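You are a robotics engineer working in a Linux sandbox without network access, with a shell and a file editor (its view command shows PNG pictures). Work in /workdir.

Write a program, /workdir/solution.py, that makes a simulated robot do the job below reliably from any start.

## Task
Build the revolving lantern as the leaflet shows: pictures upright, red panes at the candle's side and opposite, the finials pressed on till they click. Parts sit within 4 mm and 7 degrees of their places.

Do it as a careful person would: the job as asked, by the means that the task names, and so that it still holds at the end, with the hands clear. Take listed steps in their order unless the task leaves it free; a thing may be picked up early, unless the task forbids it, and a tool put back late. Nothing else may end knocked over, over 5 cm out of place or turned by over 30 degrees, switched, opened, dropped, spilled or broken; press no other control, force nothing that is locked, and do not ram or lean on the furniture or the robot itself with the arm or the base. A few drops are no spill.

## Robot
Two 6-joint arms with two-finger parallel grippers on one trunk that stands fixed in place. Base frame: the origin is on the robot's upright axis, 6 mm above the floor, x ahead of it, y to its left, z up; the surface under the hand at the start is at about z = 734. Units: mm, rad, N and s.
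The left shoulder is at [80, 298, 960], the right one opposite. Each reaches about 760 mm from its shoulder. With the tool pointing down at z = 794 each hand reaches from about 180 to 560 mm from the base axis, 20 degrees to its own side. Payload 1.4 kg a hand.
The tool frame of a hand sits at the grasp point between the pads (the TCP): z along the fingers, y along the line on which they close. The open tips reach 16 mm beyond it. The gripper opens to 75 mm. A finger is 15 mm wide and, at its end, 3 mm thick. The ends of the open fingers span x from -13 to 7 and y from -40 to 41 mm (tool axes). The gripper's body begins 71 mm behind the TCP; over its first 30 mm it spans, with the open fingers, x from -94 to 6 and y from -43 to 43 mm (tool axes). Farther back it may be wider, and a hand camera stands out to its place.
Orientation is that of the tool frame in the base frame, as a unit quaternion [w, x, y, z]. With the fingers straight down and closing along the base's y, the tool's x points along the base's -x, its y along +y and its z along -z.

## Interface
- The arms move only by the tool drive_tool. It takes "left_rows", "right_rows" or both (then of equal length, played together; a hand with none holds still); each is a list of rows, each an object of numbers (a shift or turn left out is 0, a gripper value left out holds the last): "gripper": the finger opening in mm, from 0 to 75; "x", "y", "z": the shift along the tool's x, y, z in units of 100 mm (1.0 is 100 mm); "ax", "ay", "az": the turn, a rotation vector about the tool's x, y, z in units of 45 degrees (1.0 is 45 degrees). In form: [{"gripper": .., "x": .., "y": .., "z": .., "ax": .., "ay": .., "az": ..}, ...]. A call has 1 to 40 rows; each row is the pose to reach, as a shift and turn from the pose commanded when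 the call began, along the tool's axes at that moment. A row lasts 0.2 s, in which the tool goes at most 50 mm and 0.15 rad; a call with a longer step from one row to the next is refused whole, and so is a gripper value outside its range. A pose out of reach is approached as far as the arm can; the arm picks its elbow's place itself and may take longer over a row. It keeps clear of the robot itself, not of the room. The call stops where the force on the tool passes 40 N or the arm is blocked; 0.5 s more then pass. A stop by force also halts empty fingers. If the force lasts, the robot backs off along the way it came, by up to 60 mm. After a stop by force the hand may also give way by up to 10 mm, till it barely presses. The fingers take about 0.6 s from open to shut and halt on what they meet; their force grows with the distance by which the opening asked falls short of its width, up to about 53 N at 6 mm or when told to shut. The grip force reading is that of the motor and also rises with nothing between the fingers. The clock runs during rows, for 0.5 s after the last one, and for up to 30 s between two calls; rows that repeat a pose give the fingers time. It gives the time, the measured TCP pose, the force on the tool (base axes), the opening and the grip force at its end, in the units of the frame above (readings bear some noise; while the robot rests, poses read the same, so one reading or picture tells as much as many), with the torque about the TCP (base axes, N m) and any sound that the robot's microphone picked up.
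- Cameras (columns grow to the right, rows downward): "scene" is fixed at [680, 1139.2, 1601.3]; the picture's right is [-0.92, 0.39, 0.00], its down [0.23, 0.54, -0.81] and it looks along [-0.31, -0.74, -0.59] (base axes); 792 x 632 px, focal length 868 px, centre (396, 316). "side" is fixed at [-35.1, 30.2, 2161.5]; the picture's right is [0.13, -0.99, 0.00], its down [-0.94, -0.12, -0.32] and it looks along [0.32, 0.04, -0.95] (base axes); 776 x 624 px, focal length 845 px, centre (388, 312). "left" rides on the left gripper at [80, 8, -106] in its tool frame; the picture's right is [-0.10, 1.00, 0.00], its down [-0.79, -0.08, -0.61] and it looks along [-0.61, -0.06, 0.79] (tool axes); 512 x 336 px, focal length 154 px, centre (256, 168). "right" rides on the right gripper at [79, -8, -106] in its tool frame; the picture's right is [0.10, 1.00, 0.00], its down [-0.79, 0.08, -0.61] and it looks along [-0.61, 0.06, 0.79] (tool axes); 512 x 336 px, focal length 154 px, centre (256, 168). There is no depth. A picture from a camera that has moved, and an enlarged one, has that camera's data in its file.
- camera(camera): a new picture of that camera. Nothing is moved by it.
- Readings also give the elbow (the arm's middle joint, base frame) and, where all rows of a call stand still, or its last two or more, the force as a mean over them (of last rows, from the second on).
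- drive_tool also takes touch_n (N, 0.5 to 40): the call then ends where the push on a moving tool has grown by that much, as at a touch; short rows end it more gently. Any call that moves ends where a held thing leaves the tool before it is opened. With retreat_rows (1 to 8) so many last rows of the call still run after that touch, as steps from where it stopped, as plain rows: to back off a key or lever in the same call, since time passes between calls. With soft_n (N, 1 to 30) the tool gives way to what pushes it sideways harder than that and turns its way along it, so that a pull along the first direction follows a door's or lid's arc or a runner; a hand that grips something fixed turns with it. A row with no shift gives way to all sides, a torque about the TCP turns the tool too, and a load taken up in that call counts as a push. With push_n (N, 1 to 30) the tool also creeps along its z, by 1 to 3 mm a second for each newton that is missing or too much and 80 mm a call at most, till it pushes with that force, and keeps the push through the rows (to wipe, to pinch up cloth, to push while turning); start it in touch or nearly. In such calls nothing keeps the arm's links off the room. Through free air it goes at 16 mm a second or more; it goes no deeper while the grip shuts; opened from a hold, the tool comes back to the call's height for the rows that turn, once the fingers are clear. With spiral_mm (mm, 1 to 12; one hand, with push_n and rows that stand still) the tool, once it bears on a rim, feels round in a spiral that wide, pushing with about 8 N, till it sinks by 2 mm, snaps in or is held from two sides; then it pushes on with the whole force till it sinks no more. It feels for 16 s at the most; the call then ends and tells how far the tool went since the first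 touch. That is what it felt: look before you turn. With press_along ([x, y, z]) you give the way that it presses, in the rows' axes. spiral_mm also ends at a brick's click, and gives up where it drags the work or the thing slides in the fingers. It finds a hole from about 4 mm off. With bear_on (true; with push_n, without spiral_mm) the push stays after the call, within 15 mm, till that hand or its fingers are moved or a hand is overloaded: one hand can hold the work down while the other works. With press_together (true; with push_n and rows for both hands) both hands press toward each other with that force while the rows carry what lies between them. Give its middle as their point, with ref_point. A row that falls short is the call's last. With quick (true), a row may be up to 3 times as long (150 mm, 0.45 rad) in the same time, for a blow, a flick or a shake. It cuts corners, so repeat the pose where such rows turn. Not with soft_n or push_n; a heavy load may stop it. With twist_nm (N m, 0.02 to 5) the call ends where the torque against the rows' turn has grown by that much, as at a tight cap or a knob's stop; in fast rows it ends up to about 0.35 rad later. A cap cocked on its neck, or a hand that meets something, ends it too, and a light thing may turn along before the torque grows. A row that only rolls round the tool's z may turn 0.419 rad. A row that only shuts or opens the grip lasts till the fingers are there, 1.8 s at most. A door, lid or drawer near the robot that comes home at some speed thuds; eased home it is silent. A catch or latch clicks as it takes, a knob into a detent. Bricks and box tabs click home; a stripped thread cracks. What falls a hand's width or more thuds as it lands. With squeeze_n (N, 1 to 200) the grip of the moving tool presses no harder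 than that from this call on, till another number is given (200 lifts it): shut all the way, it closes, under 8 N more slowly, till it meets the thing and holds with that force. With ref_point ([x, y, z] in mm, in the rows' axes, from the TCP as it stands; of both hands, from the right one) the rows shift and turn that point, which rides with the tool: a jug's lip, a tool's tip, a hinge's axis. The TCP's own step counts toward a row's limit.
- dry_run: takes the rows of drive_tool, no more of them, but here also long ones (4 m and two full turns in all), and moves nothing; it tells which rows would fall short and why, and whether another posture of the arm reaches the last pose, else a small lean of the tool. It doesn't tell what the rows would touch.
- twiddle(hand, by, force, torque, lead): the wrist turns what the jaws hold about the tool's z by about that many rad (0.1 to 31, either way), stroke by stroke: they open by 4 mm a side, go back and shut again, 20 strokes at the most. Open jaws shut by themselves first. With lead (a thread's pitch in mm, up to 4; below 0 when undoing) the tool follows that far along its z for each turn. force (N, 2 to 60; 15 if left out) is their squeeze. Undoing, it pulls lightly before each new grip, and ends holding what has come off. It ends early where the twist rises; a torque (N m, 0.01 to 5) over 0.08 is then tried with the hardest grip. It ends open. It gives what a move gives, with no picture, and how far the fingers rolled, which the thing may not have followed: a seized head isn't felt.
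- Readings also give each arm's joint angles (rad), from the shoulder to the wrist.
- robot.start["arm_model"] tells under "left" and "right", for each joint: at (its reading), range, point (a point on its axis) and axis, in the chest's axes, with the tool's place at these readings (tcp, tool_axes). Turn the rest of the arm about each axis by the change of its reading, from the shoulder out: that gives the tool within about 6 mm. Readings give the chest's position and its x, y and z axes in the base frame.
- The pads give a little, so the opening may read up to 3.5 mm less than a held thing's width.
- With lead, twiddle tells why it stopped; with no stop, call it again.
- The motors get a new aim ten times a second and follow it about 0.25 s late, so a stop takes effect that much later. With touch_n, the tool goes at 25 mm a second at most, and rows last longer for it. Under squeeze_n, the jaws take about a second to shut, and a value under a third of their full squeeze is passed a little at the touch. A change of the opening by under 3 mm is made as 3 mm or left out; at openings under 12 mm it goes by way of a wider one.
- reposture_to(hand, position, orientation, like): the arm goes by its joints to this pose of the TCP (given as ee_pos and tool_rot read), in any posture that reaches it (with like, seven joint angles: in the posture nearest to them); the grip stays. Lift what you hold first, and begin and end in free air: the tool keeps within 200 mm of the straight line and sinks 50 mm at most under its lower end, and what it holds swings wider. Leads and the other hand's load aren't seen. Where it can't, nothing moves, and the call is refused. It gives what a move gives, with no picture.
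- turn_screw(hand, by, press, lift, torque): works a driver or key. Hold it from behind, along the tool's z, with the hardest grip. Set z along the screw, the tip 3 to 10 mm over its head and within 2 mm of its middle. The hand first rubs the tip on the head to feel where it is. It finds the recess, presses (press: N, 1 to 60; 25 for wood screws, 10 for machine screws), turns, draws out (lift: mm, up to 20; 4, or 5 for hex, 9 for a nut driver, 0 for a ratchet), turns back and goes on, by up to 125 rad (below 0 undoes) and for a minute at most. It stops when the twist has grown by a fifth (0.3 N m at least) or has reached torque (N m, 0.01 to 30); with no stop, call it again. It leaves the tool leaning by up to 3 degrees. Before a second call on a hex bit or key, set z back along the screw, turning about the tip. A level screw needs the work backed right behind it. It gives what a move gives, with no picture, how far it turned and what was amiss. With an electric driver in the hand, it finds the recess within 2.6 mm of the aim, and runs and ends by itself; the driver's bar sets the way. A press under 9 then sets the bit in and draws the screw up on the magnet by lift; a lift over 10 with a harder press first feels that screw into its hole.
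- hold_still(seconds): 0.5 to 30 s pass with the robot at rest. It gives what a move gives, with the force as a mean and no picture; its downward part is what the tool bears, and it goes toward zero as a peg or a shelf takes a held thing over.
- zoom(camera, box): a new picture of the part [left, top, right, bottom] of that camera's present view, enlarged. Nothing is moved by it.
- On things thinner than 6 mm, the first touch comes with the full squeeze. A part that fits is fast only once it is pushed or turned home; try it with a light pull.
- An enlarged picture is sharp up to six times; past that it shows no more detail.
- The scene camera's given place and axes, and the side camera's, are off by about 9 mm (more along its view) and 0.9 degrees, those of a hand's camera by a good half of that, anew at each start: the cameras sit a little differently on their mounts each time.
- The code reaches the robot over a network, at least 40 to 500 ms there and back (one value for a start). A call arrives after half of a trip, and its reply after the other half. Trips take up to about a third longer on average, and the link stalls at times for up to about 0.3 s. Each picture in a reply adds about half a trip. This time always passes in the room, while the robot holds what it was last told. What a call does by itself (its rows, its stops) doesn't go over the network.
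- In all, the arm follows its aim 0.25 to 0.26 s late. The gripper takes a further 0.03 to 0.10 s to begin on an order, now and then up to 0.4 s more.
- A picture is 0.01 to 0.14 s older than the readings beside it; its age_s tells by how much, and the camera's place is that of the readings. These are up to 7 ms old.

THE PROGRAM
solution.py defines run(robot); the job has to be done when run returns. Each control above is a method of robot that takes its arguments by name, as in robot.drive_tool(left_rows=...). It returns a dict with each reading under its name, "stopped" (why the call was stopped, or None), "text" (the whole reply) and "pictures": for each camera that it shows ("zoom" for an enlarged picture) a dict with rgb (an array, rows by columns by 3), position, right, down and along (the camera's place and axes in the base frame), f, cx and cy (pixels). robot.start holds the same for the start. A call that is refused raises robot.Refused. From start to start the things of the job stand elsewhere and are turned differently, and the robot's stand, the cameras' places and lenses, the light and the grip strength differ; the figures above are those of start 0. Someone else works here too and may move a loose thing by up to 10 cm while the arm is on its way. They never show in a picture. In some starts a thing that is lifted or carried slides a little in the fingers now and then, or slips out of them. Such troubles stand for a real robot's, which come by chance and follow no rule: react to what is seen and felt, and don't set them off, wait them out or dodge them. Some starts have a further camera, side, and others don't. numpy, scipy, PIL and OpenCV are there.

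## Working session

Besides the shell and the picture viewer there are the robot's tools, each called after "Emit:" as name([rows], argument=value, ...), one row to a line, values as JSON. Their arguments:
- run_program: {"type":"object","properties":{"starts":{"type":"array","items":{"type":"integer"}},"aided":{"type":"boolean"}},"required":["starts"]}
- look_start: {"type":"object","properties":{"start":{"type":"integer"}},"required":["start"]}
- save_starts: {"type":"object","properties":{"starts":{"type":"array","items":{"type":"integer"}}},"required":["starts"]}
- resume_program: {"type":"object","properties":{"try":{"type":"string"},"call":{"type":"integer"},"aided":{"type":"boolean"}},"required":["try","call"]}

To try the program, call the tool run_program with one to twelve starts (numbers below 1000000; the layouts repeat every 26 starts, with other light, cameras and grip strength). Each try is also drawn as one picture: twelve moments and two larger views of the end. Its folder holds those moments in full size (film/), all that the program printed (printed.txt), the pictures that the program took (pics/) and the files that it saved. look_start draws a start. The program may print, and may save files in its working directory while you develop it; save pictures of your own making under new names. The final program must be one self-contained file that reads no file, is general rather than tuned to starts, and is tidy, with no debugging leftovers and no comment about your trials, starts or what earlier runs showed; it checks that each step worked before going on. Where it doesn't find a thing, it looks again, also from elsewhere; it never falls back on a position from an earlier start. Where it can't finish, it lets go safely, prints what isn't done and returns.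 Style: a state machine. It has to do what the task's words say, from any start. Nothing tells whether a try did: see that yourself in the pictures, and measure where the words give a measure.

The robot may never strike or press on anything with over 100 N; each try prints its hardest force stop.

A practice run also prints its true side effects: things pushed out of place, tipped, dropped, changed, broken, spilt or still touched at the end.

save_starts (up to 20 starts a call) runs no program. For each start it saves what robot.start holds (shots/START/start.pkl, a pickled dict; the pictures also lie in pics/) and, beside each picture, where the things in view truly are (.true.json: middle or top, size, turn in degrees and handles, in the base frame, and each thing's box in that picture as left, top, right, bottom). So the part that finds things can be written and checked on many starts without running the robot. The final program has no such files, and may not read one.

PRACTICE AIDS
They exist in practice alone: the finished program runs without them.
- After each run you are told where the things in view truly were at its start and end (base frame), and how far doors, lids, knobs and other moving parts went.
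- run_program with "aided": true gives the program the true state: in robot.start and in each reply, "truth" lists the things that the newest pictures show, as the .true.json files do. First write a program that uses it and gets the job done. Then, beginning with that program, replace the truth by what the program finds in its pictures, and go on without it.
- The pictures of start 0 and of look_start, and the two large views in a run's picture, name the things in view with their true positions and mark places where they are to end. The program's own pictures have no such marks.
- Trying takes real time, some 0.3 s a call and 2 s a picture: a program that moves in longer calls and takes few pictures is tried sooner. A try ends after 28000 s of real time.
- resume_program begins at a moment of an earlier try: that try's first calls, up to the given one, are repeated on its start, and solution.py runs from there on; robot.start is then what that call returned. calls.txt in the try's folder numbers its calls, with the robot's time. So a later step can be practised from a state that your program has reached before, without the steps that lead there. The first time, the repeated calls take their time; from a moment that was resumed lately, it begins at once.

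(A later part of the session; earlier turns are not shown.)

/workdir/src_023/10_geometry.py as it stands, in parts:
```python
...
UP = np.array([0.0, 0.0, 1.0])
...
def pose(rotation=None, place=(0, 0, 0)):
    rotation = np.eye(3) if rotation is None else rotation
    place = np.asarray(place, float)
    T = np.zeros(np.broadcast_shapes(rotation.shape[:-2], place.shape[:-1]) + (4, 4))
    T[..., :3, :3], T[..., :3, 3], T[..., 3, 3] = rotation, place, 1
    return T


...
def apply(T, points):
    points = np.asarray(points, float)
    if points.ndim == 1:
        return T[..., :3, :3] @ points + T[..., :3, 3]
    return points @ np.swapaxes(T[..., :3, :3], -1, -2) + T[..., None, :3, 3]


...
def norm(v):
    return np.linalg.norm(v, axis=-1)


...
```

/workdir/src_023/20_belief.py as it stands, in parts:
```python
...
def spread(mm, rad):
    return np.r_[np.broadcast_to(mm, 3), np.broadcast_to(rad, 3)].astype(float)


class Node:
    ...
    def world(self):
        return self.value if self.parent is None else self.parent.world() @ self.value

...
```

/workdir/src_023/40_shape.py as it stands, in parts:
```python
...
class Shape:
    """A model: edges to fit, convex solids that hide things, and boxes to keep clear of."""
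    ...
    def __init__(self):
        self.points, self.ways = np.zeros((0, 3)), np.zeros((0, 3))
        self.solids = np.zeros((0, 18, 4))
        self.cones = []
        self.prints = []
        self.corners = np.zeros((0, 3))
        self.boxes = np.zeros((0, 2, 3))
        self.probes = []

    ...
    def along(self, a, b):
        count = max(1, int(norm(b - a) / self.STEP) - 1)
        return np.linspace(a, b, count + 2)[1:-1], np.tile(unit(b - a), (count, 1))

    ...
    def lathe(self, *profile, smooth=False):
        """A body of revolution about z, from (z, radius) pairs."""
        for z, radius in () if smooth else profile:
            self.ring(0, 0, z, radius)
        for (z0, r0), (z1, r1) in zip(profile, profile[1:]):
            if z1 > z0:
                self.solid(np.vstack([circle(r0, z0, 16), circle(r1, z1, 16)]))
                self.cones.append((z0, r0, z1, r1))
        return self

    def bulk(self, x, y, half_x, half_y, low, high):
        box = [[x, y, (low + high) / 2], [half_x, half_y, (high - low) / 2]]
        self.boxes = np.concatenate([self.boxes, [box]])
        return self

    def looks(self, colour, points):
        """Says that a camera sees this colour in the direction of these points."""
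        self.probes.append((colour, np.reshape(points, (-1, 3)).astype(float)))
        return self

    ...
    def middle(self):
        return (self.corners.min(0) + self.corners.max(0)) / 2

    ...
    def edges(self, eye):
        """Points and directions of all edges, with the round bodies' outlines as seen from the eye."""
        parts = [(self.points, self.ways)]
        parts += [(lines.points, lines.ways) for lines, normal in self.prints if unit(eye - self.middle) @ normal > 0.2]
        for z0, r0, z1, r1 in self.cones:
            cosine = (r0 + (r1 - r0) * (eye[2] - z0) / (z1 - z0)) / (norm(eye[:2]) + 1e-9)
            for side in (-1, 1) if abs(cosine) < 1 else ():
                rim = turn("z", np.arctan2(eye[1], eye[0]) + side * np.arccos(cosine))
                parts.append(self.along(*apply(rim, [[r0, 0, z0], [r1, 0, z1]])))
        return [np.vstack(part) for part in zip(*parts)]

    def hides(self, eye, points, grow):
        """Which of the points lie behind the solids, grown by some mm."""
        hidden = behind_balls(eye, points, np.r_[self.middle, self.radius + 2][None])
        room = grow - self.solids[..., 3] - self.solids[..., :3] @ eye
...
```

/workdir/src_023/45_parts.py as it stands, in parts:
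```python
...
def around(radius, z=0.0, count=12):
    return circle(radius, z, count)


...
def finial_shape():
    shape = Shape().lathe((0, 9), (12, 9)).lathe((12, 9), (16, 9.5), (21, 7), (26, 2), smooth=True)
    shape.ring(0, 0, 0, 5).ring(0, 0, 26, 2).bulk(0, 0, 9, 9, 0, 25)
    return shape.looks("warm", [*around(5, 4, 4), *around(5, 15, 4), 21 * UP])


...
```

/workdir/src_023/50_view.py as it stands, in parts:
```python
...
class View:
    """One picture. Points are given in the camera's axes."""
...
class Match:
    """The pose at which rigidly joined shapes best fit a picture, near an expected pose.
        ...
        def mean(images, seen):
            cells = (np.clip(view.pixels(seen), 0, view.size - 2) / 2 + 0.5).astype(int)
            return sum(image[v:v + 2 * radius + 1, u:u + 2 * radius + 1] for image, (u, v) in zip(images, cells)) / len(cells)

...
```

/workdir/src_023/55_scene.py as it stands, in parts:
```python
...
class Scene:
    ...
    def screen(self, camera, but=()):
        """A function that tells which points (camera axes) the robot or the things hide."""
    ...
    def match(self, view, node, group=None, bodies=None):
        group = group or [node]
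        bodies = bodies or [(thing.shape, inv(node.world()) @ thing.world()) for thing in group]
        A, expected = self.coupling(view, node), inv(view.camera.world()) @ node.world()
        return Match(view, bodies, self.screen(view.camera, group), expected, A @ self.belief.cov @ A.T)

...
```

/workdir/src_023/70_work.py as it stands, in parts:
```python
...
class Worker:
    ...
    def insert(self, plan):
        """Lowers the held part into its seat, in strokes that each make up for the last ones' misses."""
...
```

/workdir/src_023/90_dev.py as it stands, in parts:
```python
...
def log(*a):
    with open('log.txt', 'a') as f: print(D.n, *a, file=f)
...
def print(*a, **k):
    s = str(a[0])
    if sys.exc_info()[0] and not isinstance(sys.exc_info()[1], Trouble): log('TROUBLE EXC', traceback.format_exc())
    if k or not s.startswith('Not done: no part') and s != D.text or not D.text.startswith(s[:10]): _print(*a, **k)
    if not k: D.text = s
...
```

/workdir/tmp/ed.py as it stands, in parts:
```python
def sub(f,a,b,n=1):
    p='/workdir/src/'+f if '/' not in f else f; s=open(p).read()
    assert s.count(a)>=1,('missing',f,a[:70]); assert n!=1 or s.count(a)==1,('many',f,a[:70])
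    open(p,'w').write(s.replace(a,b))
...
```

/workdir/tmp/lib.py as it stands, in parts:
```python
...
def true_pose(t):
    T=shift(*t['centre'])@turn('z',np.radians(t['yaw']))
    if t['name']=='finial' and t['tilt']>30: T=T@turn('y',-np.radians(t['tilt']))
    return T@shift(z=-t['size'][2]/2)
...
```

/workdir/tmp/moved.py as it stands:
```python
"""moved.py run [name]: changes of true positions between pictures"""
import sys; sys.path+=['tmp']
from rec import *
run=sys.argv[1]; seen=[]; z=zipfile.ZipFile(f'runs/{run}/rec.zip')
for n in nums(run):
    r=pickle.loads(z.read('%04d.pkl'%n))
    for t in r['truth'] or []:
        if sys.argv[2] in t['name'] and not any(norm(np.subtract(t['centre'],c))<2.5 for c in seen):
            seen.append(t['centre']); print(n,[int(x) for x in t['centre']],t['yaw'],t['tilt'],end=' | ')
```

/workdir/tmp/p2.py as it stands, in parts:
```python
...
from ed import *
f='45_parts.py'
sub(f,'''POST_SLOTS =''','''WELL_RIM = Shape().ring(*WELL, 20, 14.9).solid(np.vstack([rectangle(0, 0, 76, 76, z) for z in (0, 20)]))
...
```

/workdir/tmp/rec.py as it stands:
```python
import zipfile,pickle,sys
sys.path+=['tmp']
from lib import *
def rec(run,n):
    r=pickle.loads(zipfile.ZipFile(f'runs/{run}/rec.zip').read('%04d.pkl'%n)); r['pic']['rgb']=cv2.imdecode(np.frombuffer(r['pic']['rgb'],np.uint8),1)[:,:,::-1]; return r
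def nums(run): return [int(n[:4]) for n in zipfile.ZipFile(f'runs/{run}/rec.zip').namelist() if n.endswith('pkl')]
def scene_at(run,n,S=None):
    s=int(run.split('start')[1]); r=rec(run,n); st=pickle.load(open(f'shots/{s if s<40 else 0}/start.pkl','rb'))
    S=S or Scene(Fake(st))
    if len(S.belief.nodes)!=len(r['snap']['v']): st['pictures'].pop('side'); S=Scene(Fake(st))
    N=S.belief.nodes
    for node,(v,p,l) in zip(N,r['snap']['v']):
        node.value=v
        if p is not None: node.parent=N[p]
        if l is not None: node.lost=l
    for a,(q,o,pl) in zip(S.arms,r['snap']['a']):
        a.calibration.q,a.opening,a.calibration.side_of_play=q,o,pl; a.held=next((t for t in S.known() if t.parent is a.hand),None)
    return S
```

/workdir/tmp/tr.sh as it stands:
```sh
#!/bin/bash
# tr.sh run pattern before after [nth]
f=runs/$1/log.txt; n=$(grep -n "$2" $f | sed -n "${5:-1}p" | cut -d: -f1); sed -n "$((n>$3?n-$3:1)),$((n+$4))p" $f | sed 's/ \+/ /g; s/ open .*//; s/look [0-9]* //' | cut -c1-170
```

```bash
cd /workdir && bash tmp/tr.sh 023_start59 "finial lies otherwise" 4 42 | cut -c1-130; python3 tmp/moved.py 023_start59 "finial" | cut -c1-700
```

```text
519 == FIT_FINIAL t=774 cpu=114
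521 GRASP finial left [403.7 173.1 759.5] lean 48 cost 3.5
522 glide l 2 [396. 178. 810.] off 4
523 identify left fini:76/3/7.4* [410.8 168.8 759.6]
523 TROUBLE the finial lies otherwise than planned for
523 == RECOVER t=780 cpu=115
523 == SEARCH t=780 cpu=115
523 == INSPECT t=780 cpu=115
524 glide l 2 [ 467. 112. 1027.] off 5
525 == FIT_FINIAL t=786 cpu=116
528 GRASP finial left [410.8 168.8 759.6] lean 24 cost 5.8
529 glide l 2 [405. 170. 812.] off 3
530 identify left fini:79/11/8.5* [402.8 173. 759.6]
530 TROUBLE the finial lies otherwise than planned for
530 == RECOVER t=793 cpu=120
530 == SEARCH t=793 cpu=120
530 == INSPECT t=793 cpu=120
531 glide l 1 [358. 157. 975.] off 4
532 == FIT_FINIAL t=797 cpu=121
534 GRASP finial left [402.8 173.1 759.6] lean 48 cost 3.8
535 glide l 1 [395. 177. 810.] off 4
536 identify left fini:78/4/8.6* [410.9 168. 759.7]
536 TROUBLE the finial lies otherwise than planned for
536 == RECOVER t=802 cpu=122
536 == SEARCH t=802 cpu=122
536 == INSPECT t=802 cpu=122
537 glide l 2 [491. 139. 990.] off 12
538 == FIT_FINIAL t=806 cpu=123
539 GRASP finial right [451.8 -95.7 759.6] lean 48 cost 9.4
540 glide r 2 [ 445. -101. 811.] off 16
541 identify right fini:90/6/6.4* [451.7 -96.1 759.6]
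542 stroke [-2.1 0.7 25.1|-5 14 -1] F [-1. -0.7 0.3]
543 stroke [-0.8 0.0 2.6|1 6 -1] F [ 0.3 -0.8 1. ]
544 stroke [-0.9 0.0 -1.6|1 -1 -1] F [-0.3 -0.4 0.9]
545 grip 0 F [-0.4 -0.2 0.9]
546 line F [ 0.4 0.4 -1.9]
547 r fini:96/1/0.4*
547 == CARRY t=826 cpu=127
550 glide r 3 [336. 215. 788.] off 9
550 INSERT finial a free spot [328.8 213.5 759.2] lean 44 q [1.14 1. 1.02 0.47 0.34 0.45]
551 r fini:95/0/0.0
551 seen [0.5 -2.7 23.7|-0 -3 3]
552 stroke [0.2 -0.1 5.6|-3 2 2] F [ 0.6 -0.2 0.7]
553 line [1.5 0.3 1.9|0 -5 -0] F [-0.3 0.1 1.1]
555 grip 32 [1.8 0.3 2.2|0 -6 -0] F [-0.1 -0.2 0.1]
556 line [-0.0 0.0 -0.0|0 0 0] F [ 0.7 0.1 -1.8]
557 r fini:85/4/5.4
5 [344, 33, 757] -47.0 88 | 5 [454, -95, 757] -127.0 88 | 5 [514, -203, 757] 119.0 88 | 85 [342, 34, 801] -33.0 88 | 89 [399, 175, 779] -22.0 84 | 95 [404, 175, 756] 49.0 86 | 547 [456, -95, 802] -145.0 88 | 551 [344, 222, 778] 43.0 93 | 557 [338, 226, 756] 133.0 86 | 569 [339, 226, 801] 132.0 86 | 574 [455, -34, 949] 172.0 0 | 577 [454, -37, 935] 172.0 2 | 580 [458, -35, 921] 173.0 1 | 586 [456, -36, 917] 174.0 0 | 617 [404, 174, 801] 51.0 86 | 622 [457, 78, 950] 97.0 2 | 625 [454, 74, 932] 96.0 1 | 628 [455, 76, 923] 96.0 1 | 634 [456, 76, 917] 96.0 0 | 720 [512, -203, 800] 168.0 88 | 724 [475, -173, 781] 64.0 89 | 730 [477, -170, 756] 80.0 86 | 740 [477, -170, 801] 82.0 86 | 744 [345, -36
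```

```bash
cd /workdir && bash tmp/tr.sh 023_start58 "no finial can" 2 32 | cut -c1-130; echo; bash tmp/tr.sh 023_start53 "does not go into" 66 30 | grep -v "^[0-9]* [lr] " | cut -c1-130
```

```text
657 seen 
657 == FIT_FINIAL t=1025 cpu=149
657 TROUBLE no finial can be brought to peg 1
657 == RECOVER t=1025 cpu=151
657 == SEARCH t=1025 cpu=151
658 glide r 1 [ 129. -573. 1060.] off 3
662 identify side fini:95/8/5.3* [ 198.6 -307.4 760.2]
662 == INSPECT t=1034 cpu=154
663 glide l 1 [ 313. 39. 1001.] off 4
664 == FIT_FINIAL t=1044 cpu=154
664 TROUBLE no finial can be brought to peg 1
664 == RECOVER t=1044 cpu=157
664 == SEARCH t=1044 cpu=157
665 glide l 1 [ 110. 585. 1071.] off 16
669 identify side fini:95/0/0.4* [ 198.8 -307.6 760.1]
669 == INSPECT t=1052 cpu=160
670 glide l 1 [ 290. 97. 1028.] off 7
671 == FIT_FINIAL t=1060 cpu=160
673 GRASP finial right [ 198.8 -307.6 760.1] lean -14 cost 13.5
674 glide r 1 [ 199. -307. 816.] off 5
675 identify right fini:98/7/7.3* [ 197.9 -306.9 760.1]
676 stroke [-1.3 0.5 27.0|2 4 -1] F [ 0.6 -1.2 0.3]
677 stroke [-0.9 0.2 4.1|1 2 1] F [0.3 0.6 0.8]
678 stroke [-0.7 -0.4 0.8|-1 0 -0] F [ 0.2 -0.8 2.6]
679 grip 0 F [-0.3 0.2 1.6]
680 line F [ 0.6 -0.3 -0.8]
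681 r fini:99/0/0.3
681 == CARRY t=1078 cpu=164
684 glide r 2 [ 231. -307. 793.] off 6
684 INSERT finial a free spot [ 219. -308. 759.7] lean -15 q [0.13 0.27 2.18 0.86 0.2 0.14]
685 r fini:97/0/0.0
685 seen [-2.0 -0.8 22.4|-1 6 -8]
686 stroke [-1.4 -0.5 5.2|1 12 -5] F [-0.8 0.3 1.4]
687 line [-0.9 -0.5 -0.1|-6 1 5] F [ 0.1 -0.5 3.4]
689 grip 32 [-1.3 -3.0 1.2|-19 5 9] F [ 0.3 -0.5 1.6]

696 grip 0 F [-0.1 -0.2 0.8]
697 line F [ 0. -0.3 -1.5]
698 == CARRY t=1166 cpu=148
699 glide l 1 [ 328. 41. 1201.] off 5
702 glide r 2 [326. -36. 946.] off 15
702 INSERT finial peg 4 [331.2 -36.9 892.1] lean -54 q [ 1.25 0.33 1.76 0.93 0.94 -1.71]
704 seen [-0.7 -1.6 35.5|5 6 -3]
705 stroke [0.2 0.4 17.5|0 5 2] F [0.8 0.4 1.2]
707 seen [-0.4 0.8 9.0|-49 15 -1]
708 stroke [-0.7 1.3 6.2|6 -2 4] F [ 0.4 0.2 -0.1]
710 seen [-0.5 -5.4 10.1|-175 -32 1]
711 stroke [0.7 -0.2 9.0|-7 -7 -4] F [0.3 0.4 1.9]
713 seen [0.4 -0.2 9.9|-8 -9 -5]
714 stroke [1.5 -0.9 10.4|-9 -5 -3] F [-0.3 -0.5 2.4]
716 seen [0.5 -0.1 9.9|-9 -16 -9]
717 stroke [0.4 -0.8 10.0|-5 -5 -4] F [ 0.4 -0.1 1.9]
719 seen [0.4 -0.9 9.9|-10 -3 -3]
720 stroke [-0.1 -0.0 10.4|-4 -2 5] F [-0.2 -0.2 2.9]
722 seen [-0.9 -0.9 11.4|-49 8 3]
723 stroke [-0.1 -2.6 11.9|-16 -2 3] F [-0.5 1.2 2. ]
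725 seen [-1.5 -0.8 11.0|-34 5 0]
726 stroke [0.6 -0.5 10.7|0 -1 -1] F [-0.2 0.2 2.7]
728 seen [1.9 -1.8 11.5|-9 -2 -11]
729 stroke [-0.2 -0.9 12.1|-2 -7 -3] F [-0.6 -0.9 2.3]
731 seen [-2.6 -0.7 12.5|-13 -15 -1]
732 stroke [1.2 -0.6 13.1|0 0 -0] F [ 0.4 -0.8 2. ]
734 seen [1.3 -0.7 12.8|-2 2 -4]
735 stroke [0.1 -0.5 13.2|-2 -1 -2] F [-0.7 -0.1 1.5]
737 seen [-0.4 0.7 12.6|-19 19 -1]
738 stroke [-0.0 0.9 12.0|-0 -4 -0] F [-0.2 -0.3 2.2]
740 seen [0.5 -1.7 10.9|-1 -8 -1]
741 stroke [0.6 -1.8 12.0|-1 -0 -2] F [-0.1 0.1 2.4]
743 seen [-1.0 -0.2 12.2|-0 0 1]
744 stroke [-1.2 0.7 12.4|-4 -1 -1] F [ 0.1 -0.5 2.6]
746 seen [-1.7 1.5 11.8|2 1 -1]
746 TROUBLE the finial does not go into peg 4
746 == RECOVER t=1247 cpu=168
747 grip 0 [-1.3 1.6 12.1|2 1 -0] F [ 0.2 -0.2 2.5]
748 == SEARCH t=1251 cpu=168
748 == INSPECT t=1251 cpu=168
749 glide l 1 [393. 166. 948.] off 8
750 == CARRY t=1254 cpu=168
751 glide l 1 [441. 62. 953.] off 5
754 glide r 2 [332. -41. 949.] off 6
754 INSERT finial peg 4 [331.6 -36.4 892.7] lean -37 q [ 0.41 0.28 1.63 1.13 -0.64 1.7 ]
756 seen [-1.2 1.3 36.4|-27 2 6]
757 stroke [-0.9 0.3 16.1|6 7 3] F [ 0.3 -0.4 0.4]
759 seen [-0.8 -1.5 16.3|8 1 -3]
761 SEEK True ['fini:88/8/2.8*', 'fini:68/1/1.2*'] [331.3 -37.9 921.8]
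762 stroke [0.7 0.9 19.2|1 4 2] F [ 0. -0.9 0.8]
764 seen [0.5 0.9 19.6|4 9 -3]
765 stroke [-0.7 -0.5 5.2|4 -1 -3] F [-0.4 0.1 -0.2]
767 seen [-0.9 -0.9 5.2|1 3 2]
768 line [0.7 -0.7 1.4|5 -7 2] F [ 0.6 -0.2 2.6]
770 grip 32 [0.8 -0.7 1.8|5 -8 2] F [-0.2 -0.1 0.1]
771 line [0.0 0.0 0.0|0 0 -0] F [ 0.4 0.6 -1.6]
```

```bash
cd /workdir && python3 tmp/show.py 023_start59 3 523 -523 530 -530 536 605 && cp tmp/a.png tmp/b.png && python3 tmp/show.py 023_start53 3 712 713 -713 736 737 -737
```

```text
(no output)
```

View /workdir/tmp/b.png

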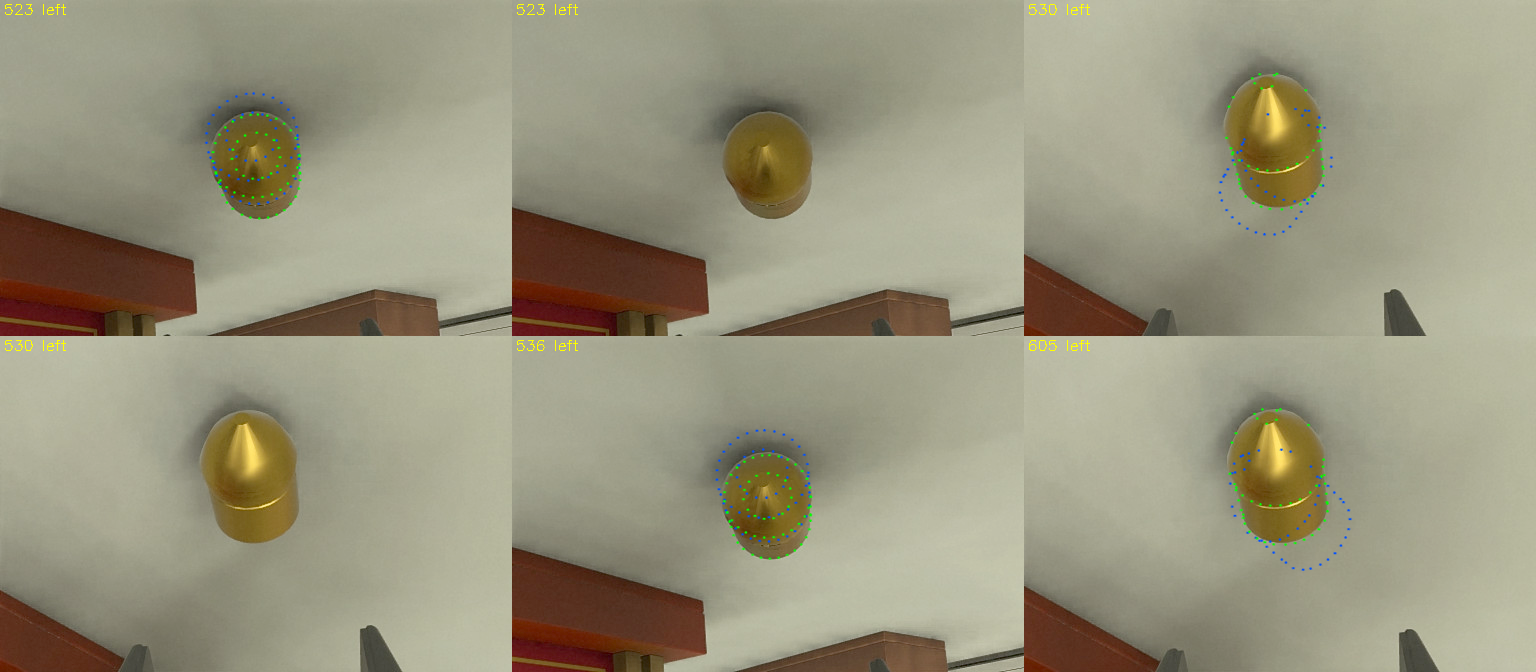

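View /workdir/tmp/a.png

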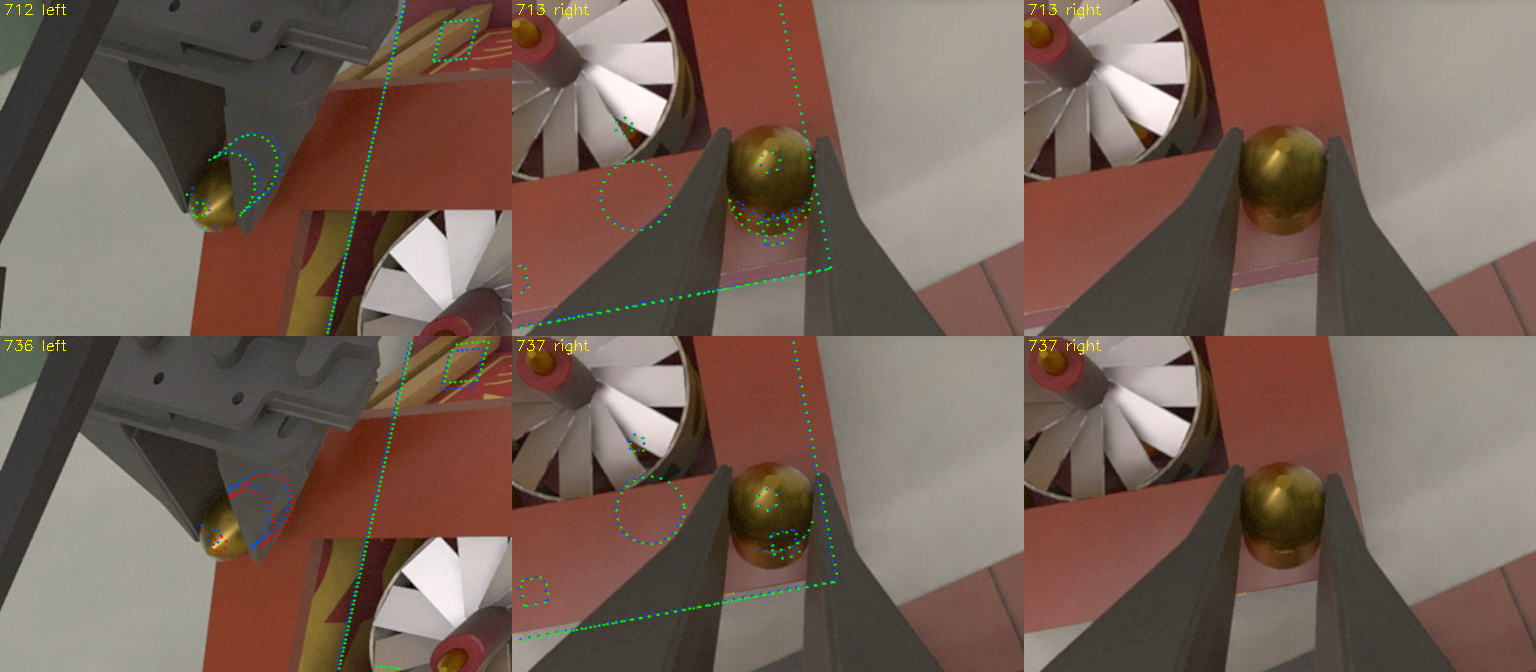

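```bash
cd /workdir && cat tmp/ck.py tmp/rec.py tmp/show.py tmp/lib.py; ls tmp/*.py | tr '\n' ' '
```

```text
# load a run's checkpoint and recorded pictures as views
import sys; sys.path+=['tmp']
exec(open('tmp/lib.py').read())
import io,zipfile,zlib,os,re
class Proxy: pass
class U(pickle.Unpickler):
    def persistent_load(self,k):
        return Proxy() if k=='P' else (lambda *a:0) if k=='L' else globals()[k[1:]] if k[0]=='G' else SH(k[1:])
@functools.cache
def SH(n): return globals()[{'top frame':'frame','vane wheel':'wheel'}.get(n,n).replace(' ','_')+'_shape']()
for _n in 'on_base','between_posts','on_pegs':
    if not hasattr(Lantern,_n): setattr(Lantern,_n,lambda *a:0)
@functools.cache
def Z(run): return zipfile.ZipFile(f'runs/{run}/rec.zip')
def ck(run,n):
    job=U(io.BytesIO(zlib.decompress(Z(run).read('ck%04d'%n)))).load()
    for t in job.scene.things:
        if not hasattr(t,'firm'): t.firm=isinstance(t.parent,Thing)
    return job
def cks(run): return sorted({int(n[2:]) for n in Z(run).namelist() if n.startswith('ck')})
def rec(run,n):
    r=pickle.loads(Z(run).read('%04d.pkl'%n)); r['pic']['rgb']=cv2.imdecode(np.frombuffer(r['pic']['rgb'],np.uint8),1)[:,:,::-1]; return r
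def view(S,run,n):
    r=rec(run,n); cam=next(c for c in S.fixed+[a.camera for a in S.arms] if c.name==r['cam'])
    if cam.arm: cam.arm.note_pose(camera_pose(r['pic'])@inv(cam.arm.told_mount),cam.arm.q,.0015)
    v=View(r['pic'],cam); v.r=r; return v
def inserts(run): return [(int(l.split()[0]),l.split()[2]) for l in open(f'runs/{run}/log.txt') if re.match(r'\d+ INSERT',l)]
import zipfile,pickle,sys
sys.path+=['tmp']
from lib import *
def rec(run,n):
    r=pickle.loads(zipfile.ZipFile(f'runs/{run}/rec.zip').read('%04d.pkl'%n)); r['pic']['rgb']=cv2.imdecode(np.frombuffer(r['pic']['rgb'],np.uint8),1)[:,:,::-1]; return r
def nums(run): return [int(n[:4]) for n in zipfile.ZipFile(f'runs/{run}/rec.zip').namelist() if n.endswith('pkl')]
def scene_at(run,n,S=None):
    s=int(run.split('start')[1]); r=rec(run,n); st=pickle.load(open(f'shots/{s if s<40 else 0}/start.pkl','rb'))
    S=S or Scene(Fake(st))
    if len(S.belief.nodes)!=len(r['snap']['v']): st['pictures'].pop('side'); S=Scene(Fake(st))
    N=S.belief.nodes
    for node,(v,p,l) in zip(N,r['snap']['v']):
        node.value=v
        if p is not None: node.parent=N[p]
        if l is not None: node.lost=l
    for a,(q,o,pl) in zip(S.arms,r['snap']['a']):
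        a.calibration.q,a.opening,a.calibration.side_of_play=q,o,pl; a.held=next((t for t in S.known() if t.parent is a.hand),None)
    return S
"""show.py run cols n n n : overlay of recorded matches (blue expected, green found; red = rejected)"""
import sys; sys.path+=['tmp']
from rec import *
import warnings; warnings.filterwarnings('ignore')
S=Scene(Fake(pickle.load(open('shots/0/start.pkl','rb')))); SH={t.name:t.shape for t in S.things}
def draw(r,plain=False):
    v=View(r['pic'],None); im=np.ascontiguousarray((255*(v.rgb[:,:,::-1]/255)**.7).astype(np.uint8))
    best={}
    for e in r['m']:
        if e['i'] not in best or e['ok'] or not best[e['i']]['ok'] and e['sup']>best[e['i']]['sup']: best[e['i']]=e
    for e in [] if plain else best.values():
        if e['name'] not in SH: continue
        m=Match.__new__(Match); m.view=v; m.bodies=[(SH[e['name']],pose())]; m.screen=lambda p:np.zeros(len(p),bool)
        for T,c in ((e['exp'],(255,80,0)),(e['pose'],(0,255,0) if e['ok'] else (0,0,255))):
            for p in v.pixels(apply(T,m.outline(T)[0]))[::2]: cv2.circle(im,tuple(np.round(p*16).astype(int).tolist()),10,c,-1,cv2.LINE_AA,4)
    im=cv2.resize(im,(round(im.shape[1]*336/im.shape[0]),336),interpolation=cv2.INTER_AREA)
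    cv2.putText(im,'%d %s'%(r['n'],r['cam']),(3,14),0,.5,(0,255,255)); return im
if __name__=='__main__':
    a=sys.argv[1:]; have=sorted(int(x[:4]) for x in zipfile.ZipFile(f'runs/{a[0]}/rec.zip').namelist() if x[0]!='c'); mont([draw(rec(a[0],next(h for h in have if h>=abs(int(n)))),n[0]=='-') for n in a[2:]],int(a[1]),'tmp/a.png')
import sys,json,pickle,glob,time
sys.path+=['tmp']; from mont import mont
exec(compile(''.join(open(f).read() for f in sorted(glob.glob('src/[1-8][0-9]_*.py'))),'solution.py','exec'))
np.set_printoptions(linewidth=200,suppress=True,precision=2)
class Fake:
    def __init__(s,start): s.start=start
def overlay(view,matches,k=1):
    im=cv2.resize((255*(view.rgb[:,:,::-1]/255)**.7).astype(np.uint8),None,fx=k,fy=k)
    for m in matches:
        for T,c in ((m.expected,(255,0,0)),(m.pose,(0,255,0))):
            for p in (view.pixels(apply(T,m.outline(T)[0]))+.5)*k-.5: cv2.circle(im,tuple(np.round(p*16).astype(int).tolist()),9,c,-1,cv2.LINE_AA,4)
    return im
def true_pose(t):
    T=shift(*t['centre'])@turn('z',np.radians(t['yaw']))
    if t['name']=='finial' and t['tilt']>30: T=T@turn('y',-np.radians(t['tilt']))
    return T@shift(z=-t['size'][2]/2)
def true_scene(s):
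    st=pickle.load(open(f'shots/{s}/start.pkl','rb')); S=Scene(Fake(st))
    tr=list({(t['name'],tuple(t['centre'])):t for f in sorted(glob.glob(f'shots/{s}/pics/*.true.json'))[::-1] for t in json.load(open(f))['things']}.values())
    g=lambda n:[true_pose(t) for t in tr if t['name']==n]; z=g('lantern base')[0][2,3]; S.table.value=shift(z=z); sg=spread(.1,.001)
    for t,n in((S.base,'lantern base'),(S.frame,'top frame'),(S.wheel,'vane wheel'),(S.candle,'battery candle')): t.put(S.table,g(n)[0],sg)
    for t,T in zip(S.finials,g('finial')): t.put(S.table,T,sg)
    S.post_rack.put(S.table,g('spindle')[0]@shift(110,0,-8),sg); P=g('lantern pane'); T=P[0].copy(); T[:3,3]=np.mean(P,0)[:3,3]-8*UP; S.pane_rack.put(S.table,T,sg)
    return S
tmp/c1.py tmp/c2.py tmp/c3.py tmp/c4.py tmp/c5.py tmp/c6.py tmp/ck.py tmp/d1.py tmp/d2.py tmp/d3.py tmp/d4.py tmp/d5.py tmp/dim.py tmp/e1.py tmp/e2.py tmp/e3.py tmp/e4.py tmp/e5.py tmp/e6.py tmp/e7.py tmp/ed.py tmp/extra.py tmp/f1.py tmp/f2.py tmp/f3.py tmp/k1.py tmp/k2.py tmp/k3.py tmp/l1.py tmp/l2.py tmp/lib.py tmp/mont.py tmp/moved.py tmp/near.py tmp/o1.py tmp/o2.py tmp/ov.py tmp/p1.py tmp/p2.py tmp/p3.py tmp/q1.py tmp/q2.py tmp/q3.py tmp/q4.py tmp/rec.py tmp/show.py tmp/sim.py tmp/slips.py tmp/t1.py tmp/t2.py tmp/t3.py tmp/t4.py tmp/t5.py tmp/v1.py tmp/v2.py tmp/v3.py tmp/w1.py tmp/w2.py tmp/w3.py tmp/w4.py tmp/w5.py tmp/x1.py tmp/x2.py tmp/x3.py tmp/x4.py 
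```

```bash
cd /workdir && python3 - <<'E'
import sys; sys.path.insert(0,'tmp')
from ed import *
sub('40_shape.py','''        self.cones = []
''','''        self.cones, self.bends = [], []
''')
sub('40_shape.py','''                self.cones.append((z0, r0, z1, r1))
''','''                self.cones.append((z0, r0, z1, r1))
        for (z0, r0), (z, r), (z1, r1) in zip(profile, profile[1:], profile[2:]) if smooth else ():
            self.bends.append((Shape().ring(0, 0, z, r), [(r - r0) / (z - z0), (r1 - r) / (z1 - z)]))
''')
sub('40_shape.py','''                parts.append(self.along(*apply(rim, [[r0, 0, z0], [r1, 0, z1]])))
''','''                parts.append(self.along(*apply(rim, [[r0, 0, z0], [r1, 0, z1]])))
        for ring, slopes in self.bends:
            rays = eye - ring.points
            below, above = (rays * np.cross(ring.ways, UP)).sum(1) > np.outer(slopes, rays[:, 2])
            parts.append((ring.points[below != above], ring.ways[below != above]))
''')
E
cat > tmp/y1.py <<'E'
# finial identification test over recorded hand-camera pictures, for several profiles
import sys; sys.path+=['tmp']
from rec import *
import re,warnings; warnings.filterwarnings('ignore')
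def mk(profile,bends=True,tip=(26,2)):
    s=Shape().lathe((0,9),(12,9)).lathe(*profile,smooth=True); s.ring(0,0,0,5).ring(0,0,*tip).bulk(0,0,9,9,0,25)
    if not bends: s.bends=[]
    return s.looks("warm", [*around(5, 4, 4), *around(5, 15, 4), 21 * UP])
old=((12,9),(16,9.5),(21,7),(26,2))
C={'old':mk(old,False),'oldb':mk(old),'sph':mk(((12,9),(15,9.6),(18,9),(21,7.2),(26,2))),'sph2':mk(((12,9.1),(14.5,9.6),(18,8.9),(21.5,6.4),(26,1.6)),tip=(26,1.6))}
res={k:[] for k in C}
for run in sys.argv[1:]:
    S=None
    for l in open(f'runs/{run}/log.txt'):
        m=re.match(r'(\d+)\s+identify (left|right) fini',l)
        if not m: continue
        n=int(m[1]); S=scene_at(run,n); r=rec(run,n); cam=next(a.camera for a in S.arms if a.side==m[2]); cam.white=r['white']; v=View(r['pic'],cam)
        th=S.belief.nodes[r['m'][0]['i']]; scr=S.screen(cam,[th])
        tr=[t for t in r['truth'] or [] if t['name']=='finial' and norm(np.array(t['centre'])-th.middle())<30]
        if not tr: continue
        ax=true_pose(tr[0])[:3,2]
        for k,sh in C.items():
            ms=[Match(v,[(sh,pose())],scr,e['exp'],e['cov']) for e in r['m']]
            ang=np.array([np.arccos(np.clip((cam.world()@x.pose)[:3,2]@ax,-1,1)) for x in ms]); sup=np.array([x.support for x in ms])
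            good=sup[ang<.25].max(initial=0); bad=sup[ang>.5].max(initial=0)
            res[k].append((good,bad,ang[sup.argmax()]))
            if good<bad+.04: print(run,n,k,'%.2f %.2f'%(good,bad))
for k,x in res.items(): x=np.array(x); print(k,len(x),'good %.3f min %.2f bad %.3f minmargin %.2f ang %.3f'%(x[:,0].mean(),x[:,0].min(),x[:,1].mean(),(x[:,0]-x[:,1]).min(),np.median(x[:,2])))
E
export OMP_NUM_THREADS=1; time (python3 tmp/y1.py $(ls runs | grep ^023) > tmp/o1.txt & python3 tmp/y1.py $(ls runs | grep ^021) > tmp/o2.txt; wait); cat tmp/o1.txt tmp/o2.txt
```

```text
023_start52 574 old 0.40 0.85
023_start52 574 oldb 0.40 0.86
023_start52 574 sph 0.40 0.77
023_start52 574 sph2 0.40 0.93
023_start52 617 old 0.53 0.99
023_start52 617 oldb 0.53 0.99
023_start52 617 sph 0.53 0.99
023_start52 617 sph2 0.55 0.99
023_start52 660 old 0.60 0.99
023_start52 660 oldb 0.60 0.99
023_start52 660 sph 0.62 0.96
023_start52 660 sph2 0.56 0.99
023_start53 564 old 0.46 0.74
023_start53 564 oldb 0.46 0.71
023_start53 564 sph 0.47 0.73
023_start53 564 sph2 0.44 0.73
023_start53 606 old 0.36 0.83
023_start53 606 oldb 0.36 0.87
023_start53 606 sph 0.33 0.80
023_start53 606 sph2 0.38 0.82
023_start53 649 old 0.00 0.87
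023_start53 649 oldb 0.00 0.86
023_start53 649 sph 0.48 0.84
023_start53 649 sph2 0.43 0.88
023_start54 567 old 0.40 0.86
023_start54 567 oldb 0.43 0.92
023_start54 567 sph 0.42 0.78
023_start54 567 sph2 0.38 0.90
023_start54 614 old 0.48 0.95
023_start54 614 oldb 0.48 0.95
023_start54 614 sph 0.48 0.95
023_start54 614 sph2 0.46 0.95
023_start55 547 old 0.40 0.93
023_start55 547 oldb 0.41 0.81
023_start55 547 sph 0.40 0.80
023_start55 547 sph2 0.39 0.89
023_start55 630 old 0.42 0.79
023_start55 630 oldb 0.42 0.87
023_start55 630 sph 0.39 0.88
023_start55 630 sph2 0.43 0.81
023_start55 672 old 0.42 0.87
023_start55 672 oldb 0.42 0.91
023_start55 672 sph 0.43 0.91
023_start55 672 sph2 0.43 0.86
023_start57 570 old 0.42 0.85
023_start57 570 oldb 0.42 0.72
023_start57 570 sph 0.38 0.72
023_start57 570 sph2 0.40 0.68
023_start57 613 old 0.39 0.86
023_start57 613 oldb 0.39 0.79
023_start57 613 sph 0.35 0.83
023_start57 613 sph2 0.36 0.70
023_start57 655 old 0.42 0.87
023_start57 655 oldb 0.42 0.95
023_start57 655 sph 0.39 0.87
023_start57 655 sph2 0.44 0.88
023_start58 514 old 0.47 0.93
023_start58 514 oldb 0.47 0.91
023_start58 514 sph 0.50 0.92
023_start58 514 sph2 0.51 0.96
023_start58 618 old 0.56 0.87
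023_start58 618 oldb 0.56 0.90
023_start58 618 sph 0.54 0.91
023_start58 618 sph2 0.56 0.95
023_start59 523 old 0.49 0.74
023_start59 523 oldb 0.51 0.80
023_start59 523 sph 0.52 0.83
023_start59 523 sph2 0.53 0.83
023_start59 530 old 0.50 0.75
023_start59 530 oldb 0.50 0.75
023_start59 530 sph 0.50 0.77
023_start59 530 sph2 0.50 0.90
023_start59 536 old 0.50 0.77
023_start59 536 oldb 0.49 0.79
023_start59 536 sph 0.50 0.84
023_start59 536 sph2 0.51 0.81
023_start59 563 old 0.59 0.98
023_start59 563 oldb 0.59 0.98
023_start59 563 sph 0.60 0.98
023_start59 563 sph2 0.58 0.97
023_start59 605 old 0.48 0.79
023_start59 605 oldb 0.53 0.77
023_start59 605 sph 0.53 0.77
023_start59 605 sph2 0.46 0.91
023_start59 611 old 0.48 0.87
023_start59 611 oldb 0.47 0.76
023_start59 611 sph 0.50 0.78
023_start59 611 sph2 0.52 0.89
023_start59 734 old 0.38 0.81
023_start59 734 oldb 0.38 0.88
023_start59 734 sph 0.34 0.77
023_start59 734 sph2 0.36 0.83
023_start61 575 old 0.00 0.85
023_start61 575 oldb 0.00 0.81
023_start61 575 sph 0.00 0.78
023_start61 575 sph2 0.44 0.93
023_start65 502 old 0.46 0.72
023_start65 502 oldb 0.42 0.82
023_start65 502 sph 0.43 0.75
023_start65 502 sph2 0.42 0.87
023_start65 656 old 0.40 0.75
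023_start65 656 oldb 0.41 0.86
023_start65 656 sph 0.46 0.72
023_start65 656 sph2 0.45 0.76
023_start69 657 old 0.34 0.81
023_start69 657 oldb 0.00 0.89
023_start69 657 sph 0.00 0.88
023_start69 657 sph2 0.00 0.85
023_start72 536 old 0.40 0.82
023_start72 536 oldb 0.39 0.84
023_start72 536 sph 0.42 0.87
023_start72 536 sph2 0.42 0.87
023_start77 645 old 0.38 0.77
023_start77 645 oldb 0.43 0.73
023_start77 645 sph 0.43 0.77
023_start77 645 sph2 0.47 0.81
old 64 good 0.694 min 0.00 bad 0.694 minmargin -0.87 ang 0.016
oldb 64 good 0.691 min 0.00 bad 0.686 minmargin -0.89 ang 0.013
sph 64 good 0.692 min 0.00 bad 0.678 minmargin -0.88 ang 0.016
sph2 64 good 0.714 min 0.00 bad 0.695 minmargin -0.85 ang 0.014
021_start11 550 old 0.42 0.73
021_start11 550 oldb 0.43 0.70
021_start11 550 sph 0.44 0.70
021_start11 550 sph2 0.43 0.75
021_start11 631 old 0.47 0.71
021_start11 631 oldb 0.47 0.82
021_start11 631 sph 0.36 0.81
021_start11 631 sph2 0.45 0.79
021_start14 589 old 0.45 0.89
021_start14 589 oldb 0.45 0.89
021_start14 589 sph 0.45 0.88
021_start14 589 sph2 0.46 0.82
021_start14 725 old 0.00 0.87
021_start14 725 oldb 0.00 0.87
021_start14 725 sph 0.00 0.87
021_start14 725 sph2 0.00 0.90
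021_start14 762 old 0.38 0.96
021_start14 762 oldb 0.38 0.96
021_start14 762 sph 0.37 0.97
021_start14 762 sph2 0.38 0.96
021_start15 493 old 0.42 0.72
021_start15 493 oldb 0.42 0.74
021_start15 493 sph 0.38 0.77
021_start15 493 sph2 0.41 0.83
021_start15 649 old 0.39 0.89
021_start15 649 oldb 0.41 0.90
021_start15 649 sph 0.40 0.90
021_start15 649 sph2 0.42 0.91
021_start15 720 old 0.42 0.89
021_start15 720 oldb 0.42 0.89
021_start15 720 sph 0.45 0.88
021_start15 720 sph2 0.45 0.94
021_start15 797 old 0.00 0.92
021_start15 797 oldb 0.00 0.88
021_start15 797 sph 0.00 0.86
021_start15 797 sph2 0.00 0.94
021_start15 871 old 0.43 0.91
021_start15 871 oldb 0.43 0.91
021_start15 871 sph 0.41 0.89
021_start15 871 sph2 0.40 0.94
021_start15 933 old 0.54 0.93
021_start15 933 oldb 0.54 0.90
021_start15 933 sph 0.53 0.93
021_start15 933 sph2 0.55 0.91
021_start18 495 old 0.41 0.82
021_start18 495 oldb 0.44 0.92
021_start18 495 sph 0.44 0.88
021_start18 495 sph2 0.38 0.85
021_start18 536 old 0.50 0.99
021_start18 536 oldb 0.50 0.99
021_start18 536 sph 0.53 0.99
021_start18 536 sph2 0.51 1.00
021_start19 566 old 0.44 0.69
021_start19 566 oldb 0.47 0.82
021_start19 566 sph 0.42 0.84
021_start19 566 sph2 0.45 0.88
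021_start19 751 old 0.39 0.89
021_start19 751 oldb 0.38 0.90
021_start19 751 sph 0.39 0.82
021_start19 751 sph2 0.38 0.85
021_start19 771 old 0.45 0.89
021_start19 771 oldb 0.45 0.90
021_start19 771 sph 0.47 0.90
021_start19 771 sph2 0.00 0.94
021_start21 520 old 0.49 0.82
021_start21 520 oldb 0.49 0.93
021_start21 520 sph 0.50 0.80
021_start21 520 sph2 0.50 0.88
021_start21 566 old 0.42 0.94
021_start21 566 oldb 0.45 0.94
021_start21 566 sph 0.47 0.91
021_start21 566 sph2 0.46 0.92
021_start21 573 old 0.45 0.94
021_start21 573 oldb 0.45 0.94
021_start21 573 sph 0.40 0.93
021_start21 573 sph2 0.39 0.96
021_start22 625 old 0.46 0.96
021_start22 625 oldb 0.46 0.89
021_start22 625 sph 0.00 0.92
021_start22 625 sph2 0.00 0.98
021_start24 571 old 0.35 0.77
021_start24 571 oldb 0.34 0.80
021_start24 571 sph 0.34 0.74
021_start24 571 sph2 0.34 0.83
021_start26 478 old 0.37 0.70
021_start26 478 oldb 0.37 0.84
021_start26 478 sph 0.37 0.75
021_start26 478 sph2 0.40 0.79
021_start26 523 old 0.57 0.98
021_start26 523 oldb 0.57 0.98
021_start26 523 sph 0.58 0.96
021_start26 523 sph2 0.55 0.95
021_start27 552 old 0.38 0.81
021_start27 552 oldb 0.40 0.78
021_start27 552 sph 0.36 0.70
021_start27 552 sph2 0.41 0.88
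021_start27 638 old 0.39 0.88
021_start27 638 oldb 0.39 0.74
021_start27 638 sph 0.40 0.76
021_start27 638 sph2 0.40 0.77
021_start27 680 old 0.27 0.67
021_start27 680 oldb 0.27 0.83
021_start27 680 sph 0.31 0.68
021_start27 680 sph2 0.26 0.78
021_start28 531 old 0.42 0.87
021_start28 531 oldb 0.43 0.90
021_start28 531 sph 0.40 0.86
021_start28 531 sph2 0.42 0.94
021_start28 577 old 0.35 0.83
021_start28 577 oldb 0.35 0.94
021_start28 577 sph 0.31 0.79
021_start28 577 sph2 0.32 0.85
021_start28 621 old 0.54 0.97
021_start28 621 oldb 0.54 0.97
021_start28 621 sph 0.50 0.96
021_start28 621 sph2 0.50 0.99
021_start33 624 old 0.41 0.84
021_start33 624 oldb 0.40 0.83
021_start33 624 sph 0.39 0.79
021_start33 624 sph2 0.40 0.88
021_start33 666 old 0.64 0.85
021_start33 666 oldb 0.64 0.82
021_start33 666 sph 0.64 0.82
021_start33 666 sph2 0.64 0.85
021_start33 686 old 0.39 0.76
021_start33 686 oldb 0.40 0.84
021_start33 686 sph 0.41 0.85
021_start33 686 sph2 0.40 0.90
021_start33 749 old 0.39 0.89
021_start33 749 oldb 0.42 0.86
021_start33 749 sph 0.36 0.84
021_start33 749 sph2 0.00 0.92
old 68 good 0.667 min 0.00 bad 0.706 minmargin -0.92 ang 0.022
oldb 68 good 0.669 min 0.00 bad 0.704 minmargin -0.88 ang 0.022
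sph 68 good 0.646 min 0.00 bad 0.692 minmargin -0.92 ang 0.022
sph2 68 good 0.660 min 0.00 bad 0.714 minmargin -0.98 ang 0.023
real	4m18.963s
user	8m13.497s
sys	0m1.455s
```

```bash
cd /workdir; cat > tmp/y2.py <<'E'
import sys; sys.path+=['tmp']
from rec import *
import re,warnings; warnings.filterwarnings('ignore')
def mk(p):
    s=Shape().lathe((0,p['rc']),(p['hc'],p['rc'])).lathe((p['hc'],p['rc']),(14.5,p['r1']),(17.5,p['r2']),(20,p['r3']),(22.5,p['r4']),(p['zt'],p['rt']),smooth=True); s.ring(0,0,0,p['rb']).ring(0,0,p['zt'],p['rt'])
    return s
data=[]
for run in sys.argv[1:]:
    for l in open(f'runs/{run}/log.txt'):
        m=re.match(r'(\d+)\s+identify (left|right) fini',l)
        if not m or (run,m[1]) in (('023_start59','523'),('023_start59','536')): continue
        r=rec(run,int(m[1])); e=[e for e in r['m'] if e['ok']][0]; data.append((View(r['pic'],None),e['pose']))
cov=np.diag(spread(.25,.02)**2); no=lambda p:np.zeros(len(p),bool)
def score(p):
    sh=mk(p); return np.mean([Match(v,[(sh,pose())],no,T,cov).support for v,T in data])
p=dict(rc=9,hc=12,r1=9.55,r2=9.1,r3=7.6,r4=5.2,zt=26,rt=1.6,rb=5); best=score(p); print(len(data),best)
for st in .4,.2,.1:
    for k in p:
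        for d in st,-st:
            while (s:=score({**p,k:p[k]+d}))>best: best=s; p[k]+=d
    print({k:round(v,2) for k,v in p.items()},round(best,3))
E
export OMP_NUM_THREADS=1; time (python3 tmp/y2.py $(ls runs | grep ^023) > tmp/o1.txt & python3 tmp/y2.py $(ls runs | grep ^021) > tmp/o2.txt; wait); cat tmp/o1.txt tmp/o2.txt | tail -20
```

```text
81 0.926775315041989
{'rc': 9, 'hc': 12, 'r1': 9.55, 'r2': 8.7, 'r3': 7.6, 'r4': 5.2, 'zt': 26, 'rt': 1.6, 'rb': 5} 0.944
{'rc': 9, 'hc': 12, 'r1': 9.55, 'r2': 8.7, 'r3': 7.6, 'r4': 5.2, 'zt': 26, 'rt': 1.6, 'rb': 5} 0.944
{'rc': 9, 'hc': 12, 'r1': 9.55, 'r2': 8.7, 'r3': 7.6, 'r4': 5.3, 'zt': 26, 'rt': 1.6, 'rb': 4.9} 0.944
84 0.9206833711783835
{'rc': 9, 'hc': 12, 'r1': 9.55, 'r2': 8.7, 'r3': 7.6, 'r4': 5.2, 'zt': 26, 'rt': 1.6, 'rb': 4.6} 0.935
{'rc': 9, 'hc': 12, 'r1': 9.35, 'r2': 8.9, 'r3': 7.6, 'r4': 5.4, 'zt': 26, 'rt': 1.6, 'rb': 4.8} 0.937
{'rc': 9, 'hc': 12, 'r1': 9.45, 'r2': 8.8, 'r3': 7.5, 'r4': 5.4, 'zt': 26, 'rt': 1.6, 'rb': 4.8} 0.939
real	0m34.307s
user	1m3.533s
sys	0m0.291s
```

```bash
cd /workdir && python3 - <<'E'
import sys; sys.path.insert(0,'tmp')
from ed import *
sub('45_parts.py','''lathe((12, 9), (16, 9.5), (21, 7), (26, 2), smooth=True)
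    shape.ring(0, 0, 0, 5).ring(0, 0, 26, 2)''','''lathe((12, 9), (14.3, 9.5), (17.5, 8.8), (20.5, 7.2), (26, 1.6), smooth=True)
    shape.ring(0, 0, 0, 4.8).ring(0, 0, 26, 1.6)''')
E
cat > tmp/y1.py <<'E'
# finial identification test over recorded pictures: support of the pose found then (good) and of others (bad)
import sys; sys.path+=['tmp']
from rec import *
import re,warnings; warnings.filterwarnings('ignore')
res={}; sh=finial_shape()
for run in sys.argv[1:]:
    for l in open(f'runs/{run}/log.txt'):
        m=re.match(r'(\d+)\s+identify (\w+) fini',l)
        if not m: continue
        n=int(m[1]); S=scene_at(run,n); r=rec(run,n); cam=next(c for c in S.fixed+[a.camera for a in S.arms] if c.name==m[2]); cam.white=r['white']; v=View(r['pic'],cam)
        th=S.belief.nodes[r['m'][0]['i']]; scr=S.screen(cam,[th]); ax=[e for e in r['m'] if e['ok']][0]['pose'][:3,2]
        for k,ms in (('old',[(e['sup'],e['pose']) for e in r['m']]),('new',[(x.support,x.pose) for x in (Match(v,[(sh,pose())],scr,e['exp'],e['cov']) for e in r['m'])])):
            ang=np.array([np.arccos(np.clip(x[1][:3,2]@ax,-1,1)) for x in ms]); sup=np.array([x[0] for x in ms])
            good=sup[ang<.3].max(initial=0); bad=sup[ang>.5].max(initial=0)
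            res.setdefault((k,'hand' if cam.arm else cam.name),[]).append((good,bad))
            if good<bad+.05 and cam.arm: print(run,n,k,'%.2f %.2f'%(good,bad))
for k,x in sorted(res.items()): x=np.array(x); print(k,len(x),'good %.3f min %.2f bad %.3f close %d'%(x[:,0].mean(),x[:,0].min(),x[:,1].mean(),(x[:,0]-x[:,1]<.05).sum()))
E
export OMP_NUM_THREADS=1; time (python3 tmp/y1.py $(ls runs | grep ^023) > tmp/o1.txt & python3 tmp/y1.py $(ls runs | grep ^021) > tmp/o2.txt; wait); cat tmp/o1.txt tmp/o2.txt | tail -40
```

```text
023_start59 523 new 0.51 0.78
023_start59 536 new 0.52 0.75
('new', 'hand') 83 good 0.915 min 0.51 bad 0.566 close 2
('new', 'scene') 5 good 0.955 min 0.92 bad 0.656 close 0
('new', 'side') 49 good 0.916 min 0.66 bad 0.648 close 2
('old', 'hand') 83 good 0.884 min 0.70 bad 0.563 close 0
('old', 'scene') 5 good 0.894 min 0.82 bad 0.590 close 0
('old', 'side') 49 good 0.887 min 0.68 bad 0.632 close 2
('new', 'hand') 84 good 0.931 min 0.70 bad 0.561 close 0
('new', 'scene') 9 good 0.933 min 0.84 bad 0.566 close 0
('new', 'side') 42 good 0.942 min 0.85 bad 0.630 close 1
('old', 'hand') 84 good 0.885 min 0.63 bad 0.557 close 0
('old', 'scene') 9 good 0.918 min 0.84 bad 0.555 close 0
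('old', 'side') 42 good 0.908 min 0.81 bad 0.611 close 1
real	2m14.527s
user	4m24.232s
sys	0m1.713s
```

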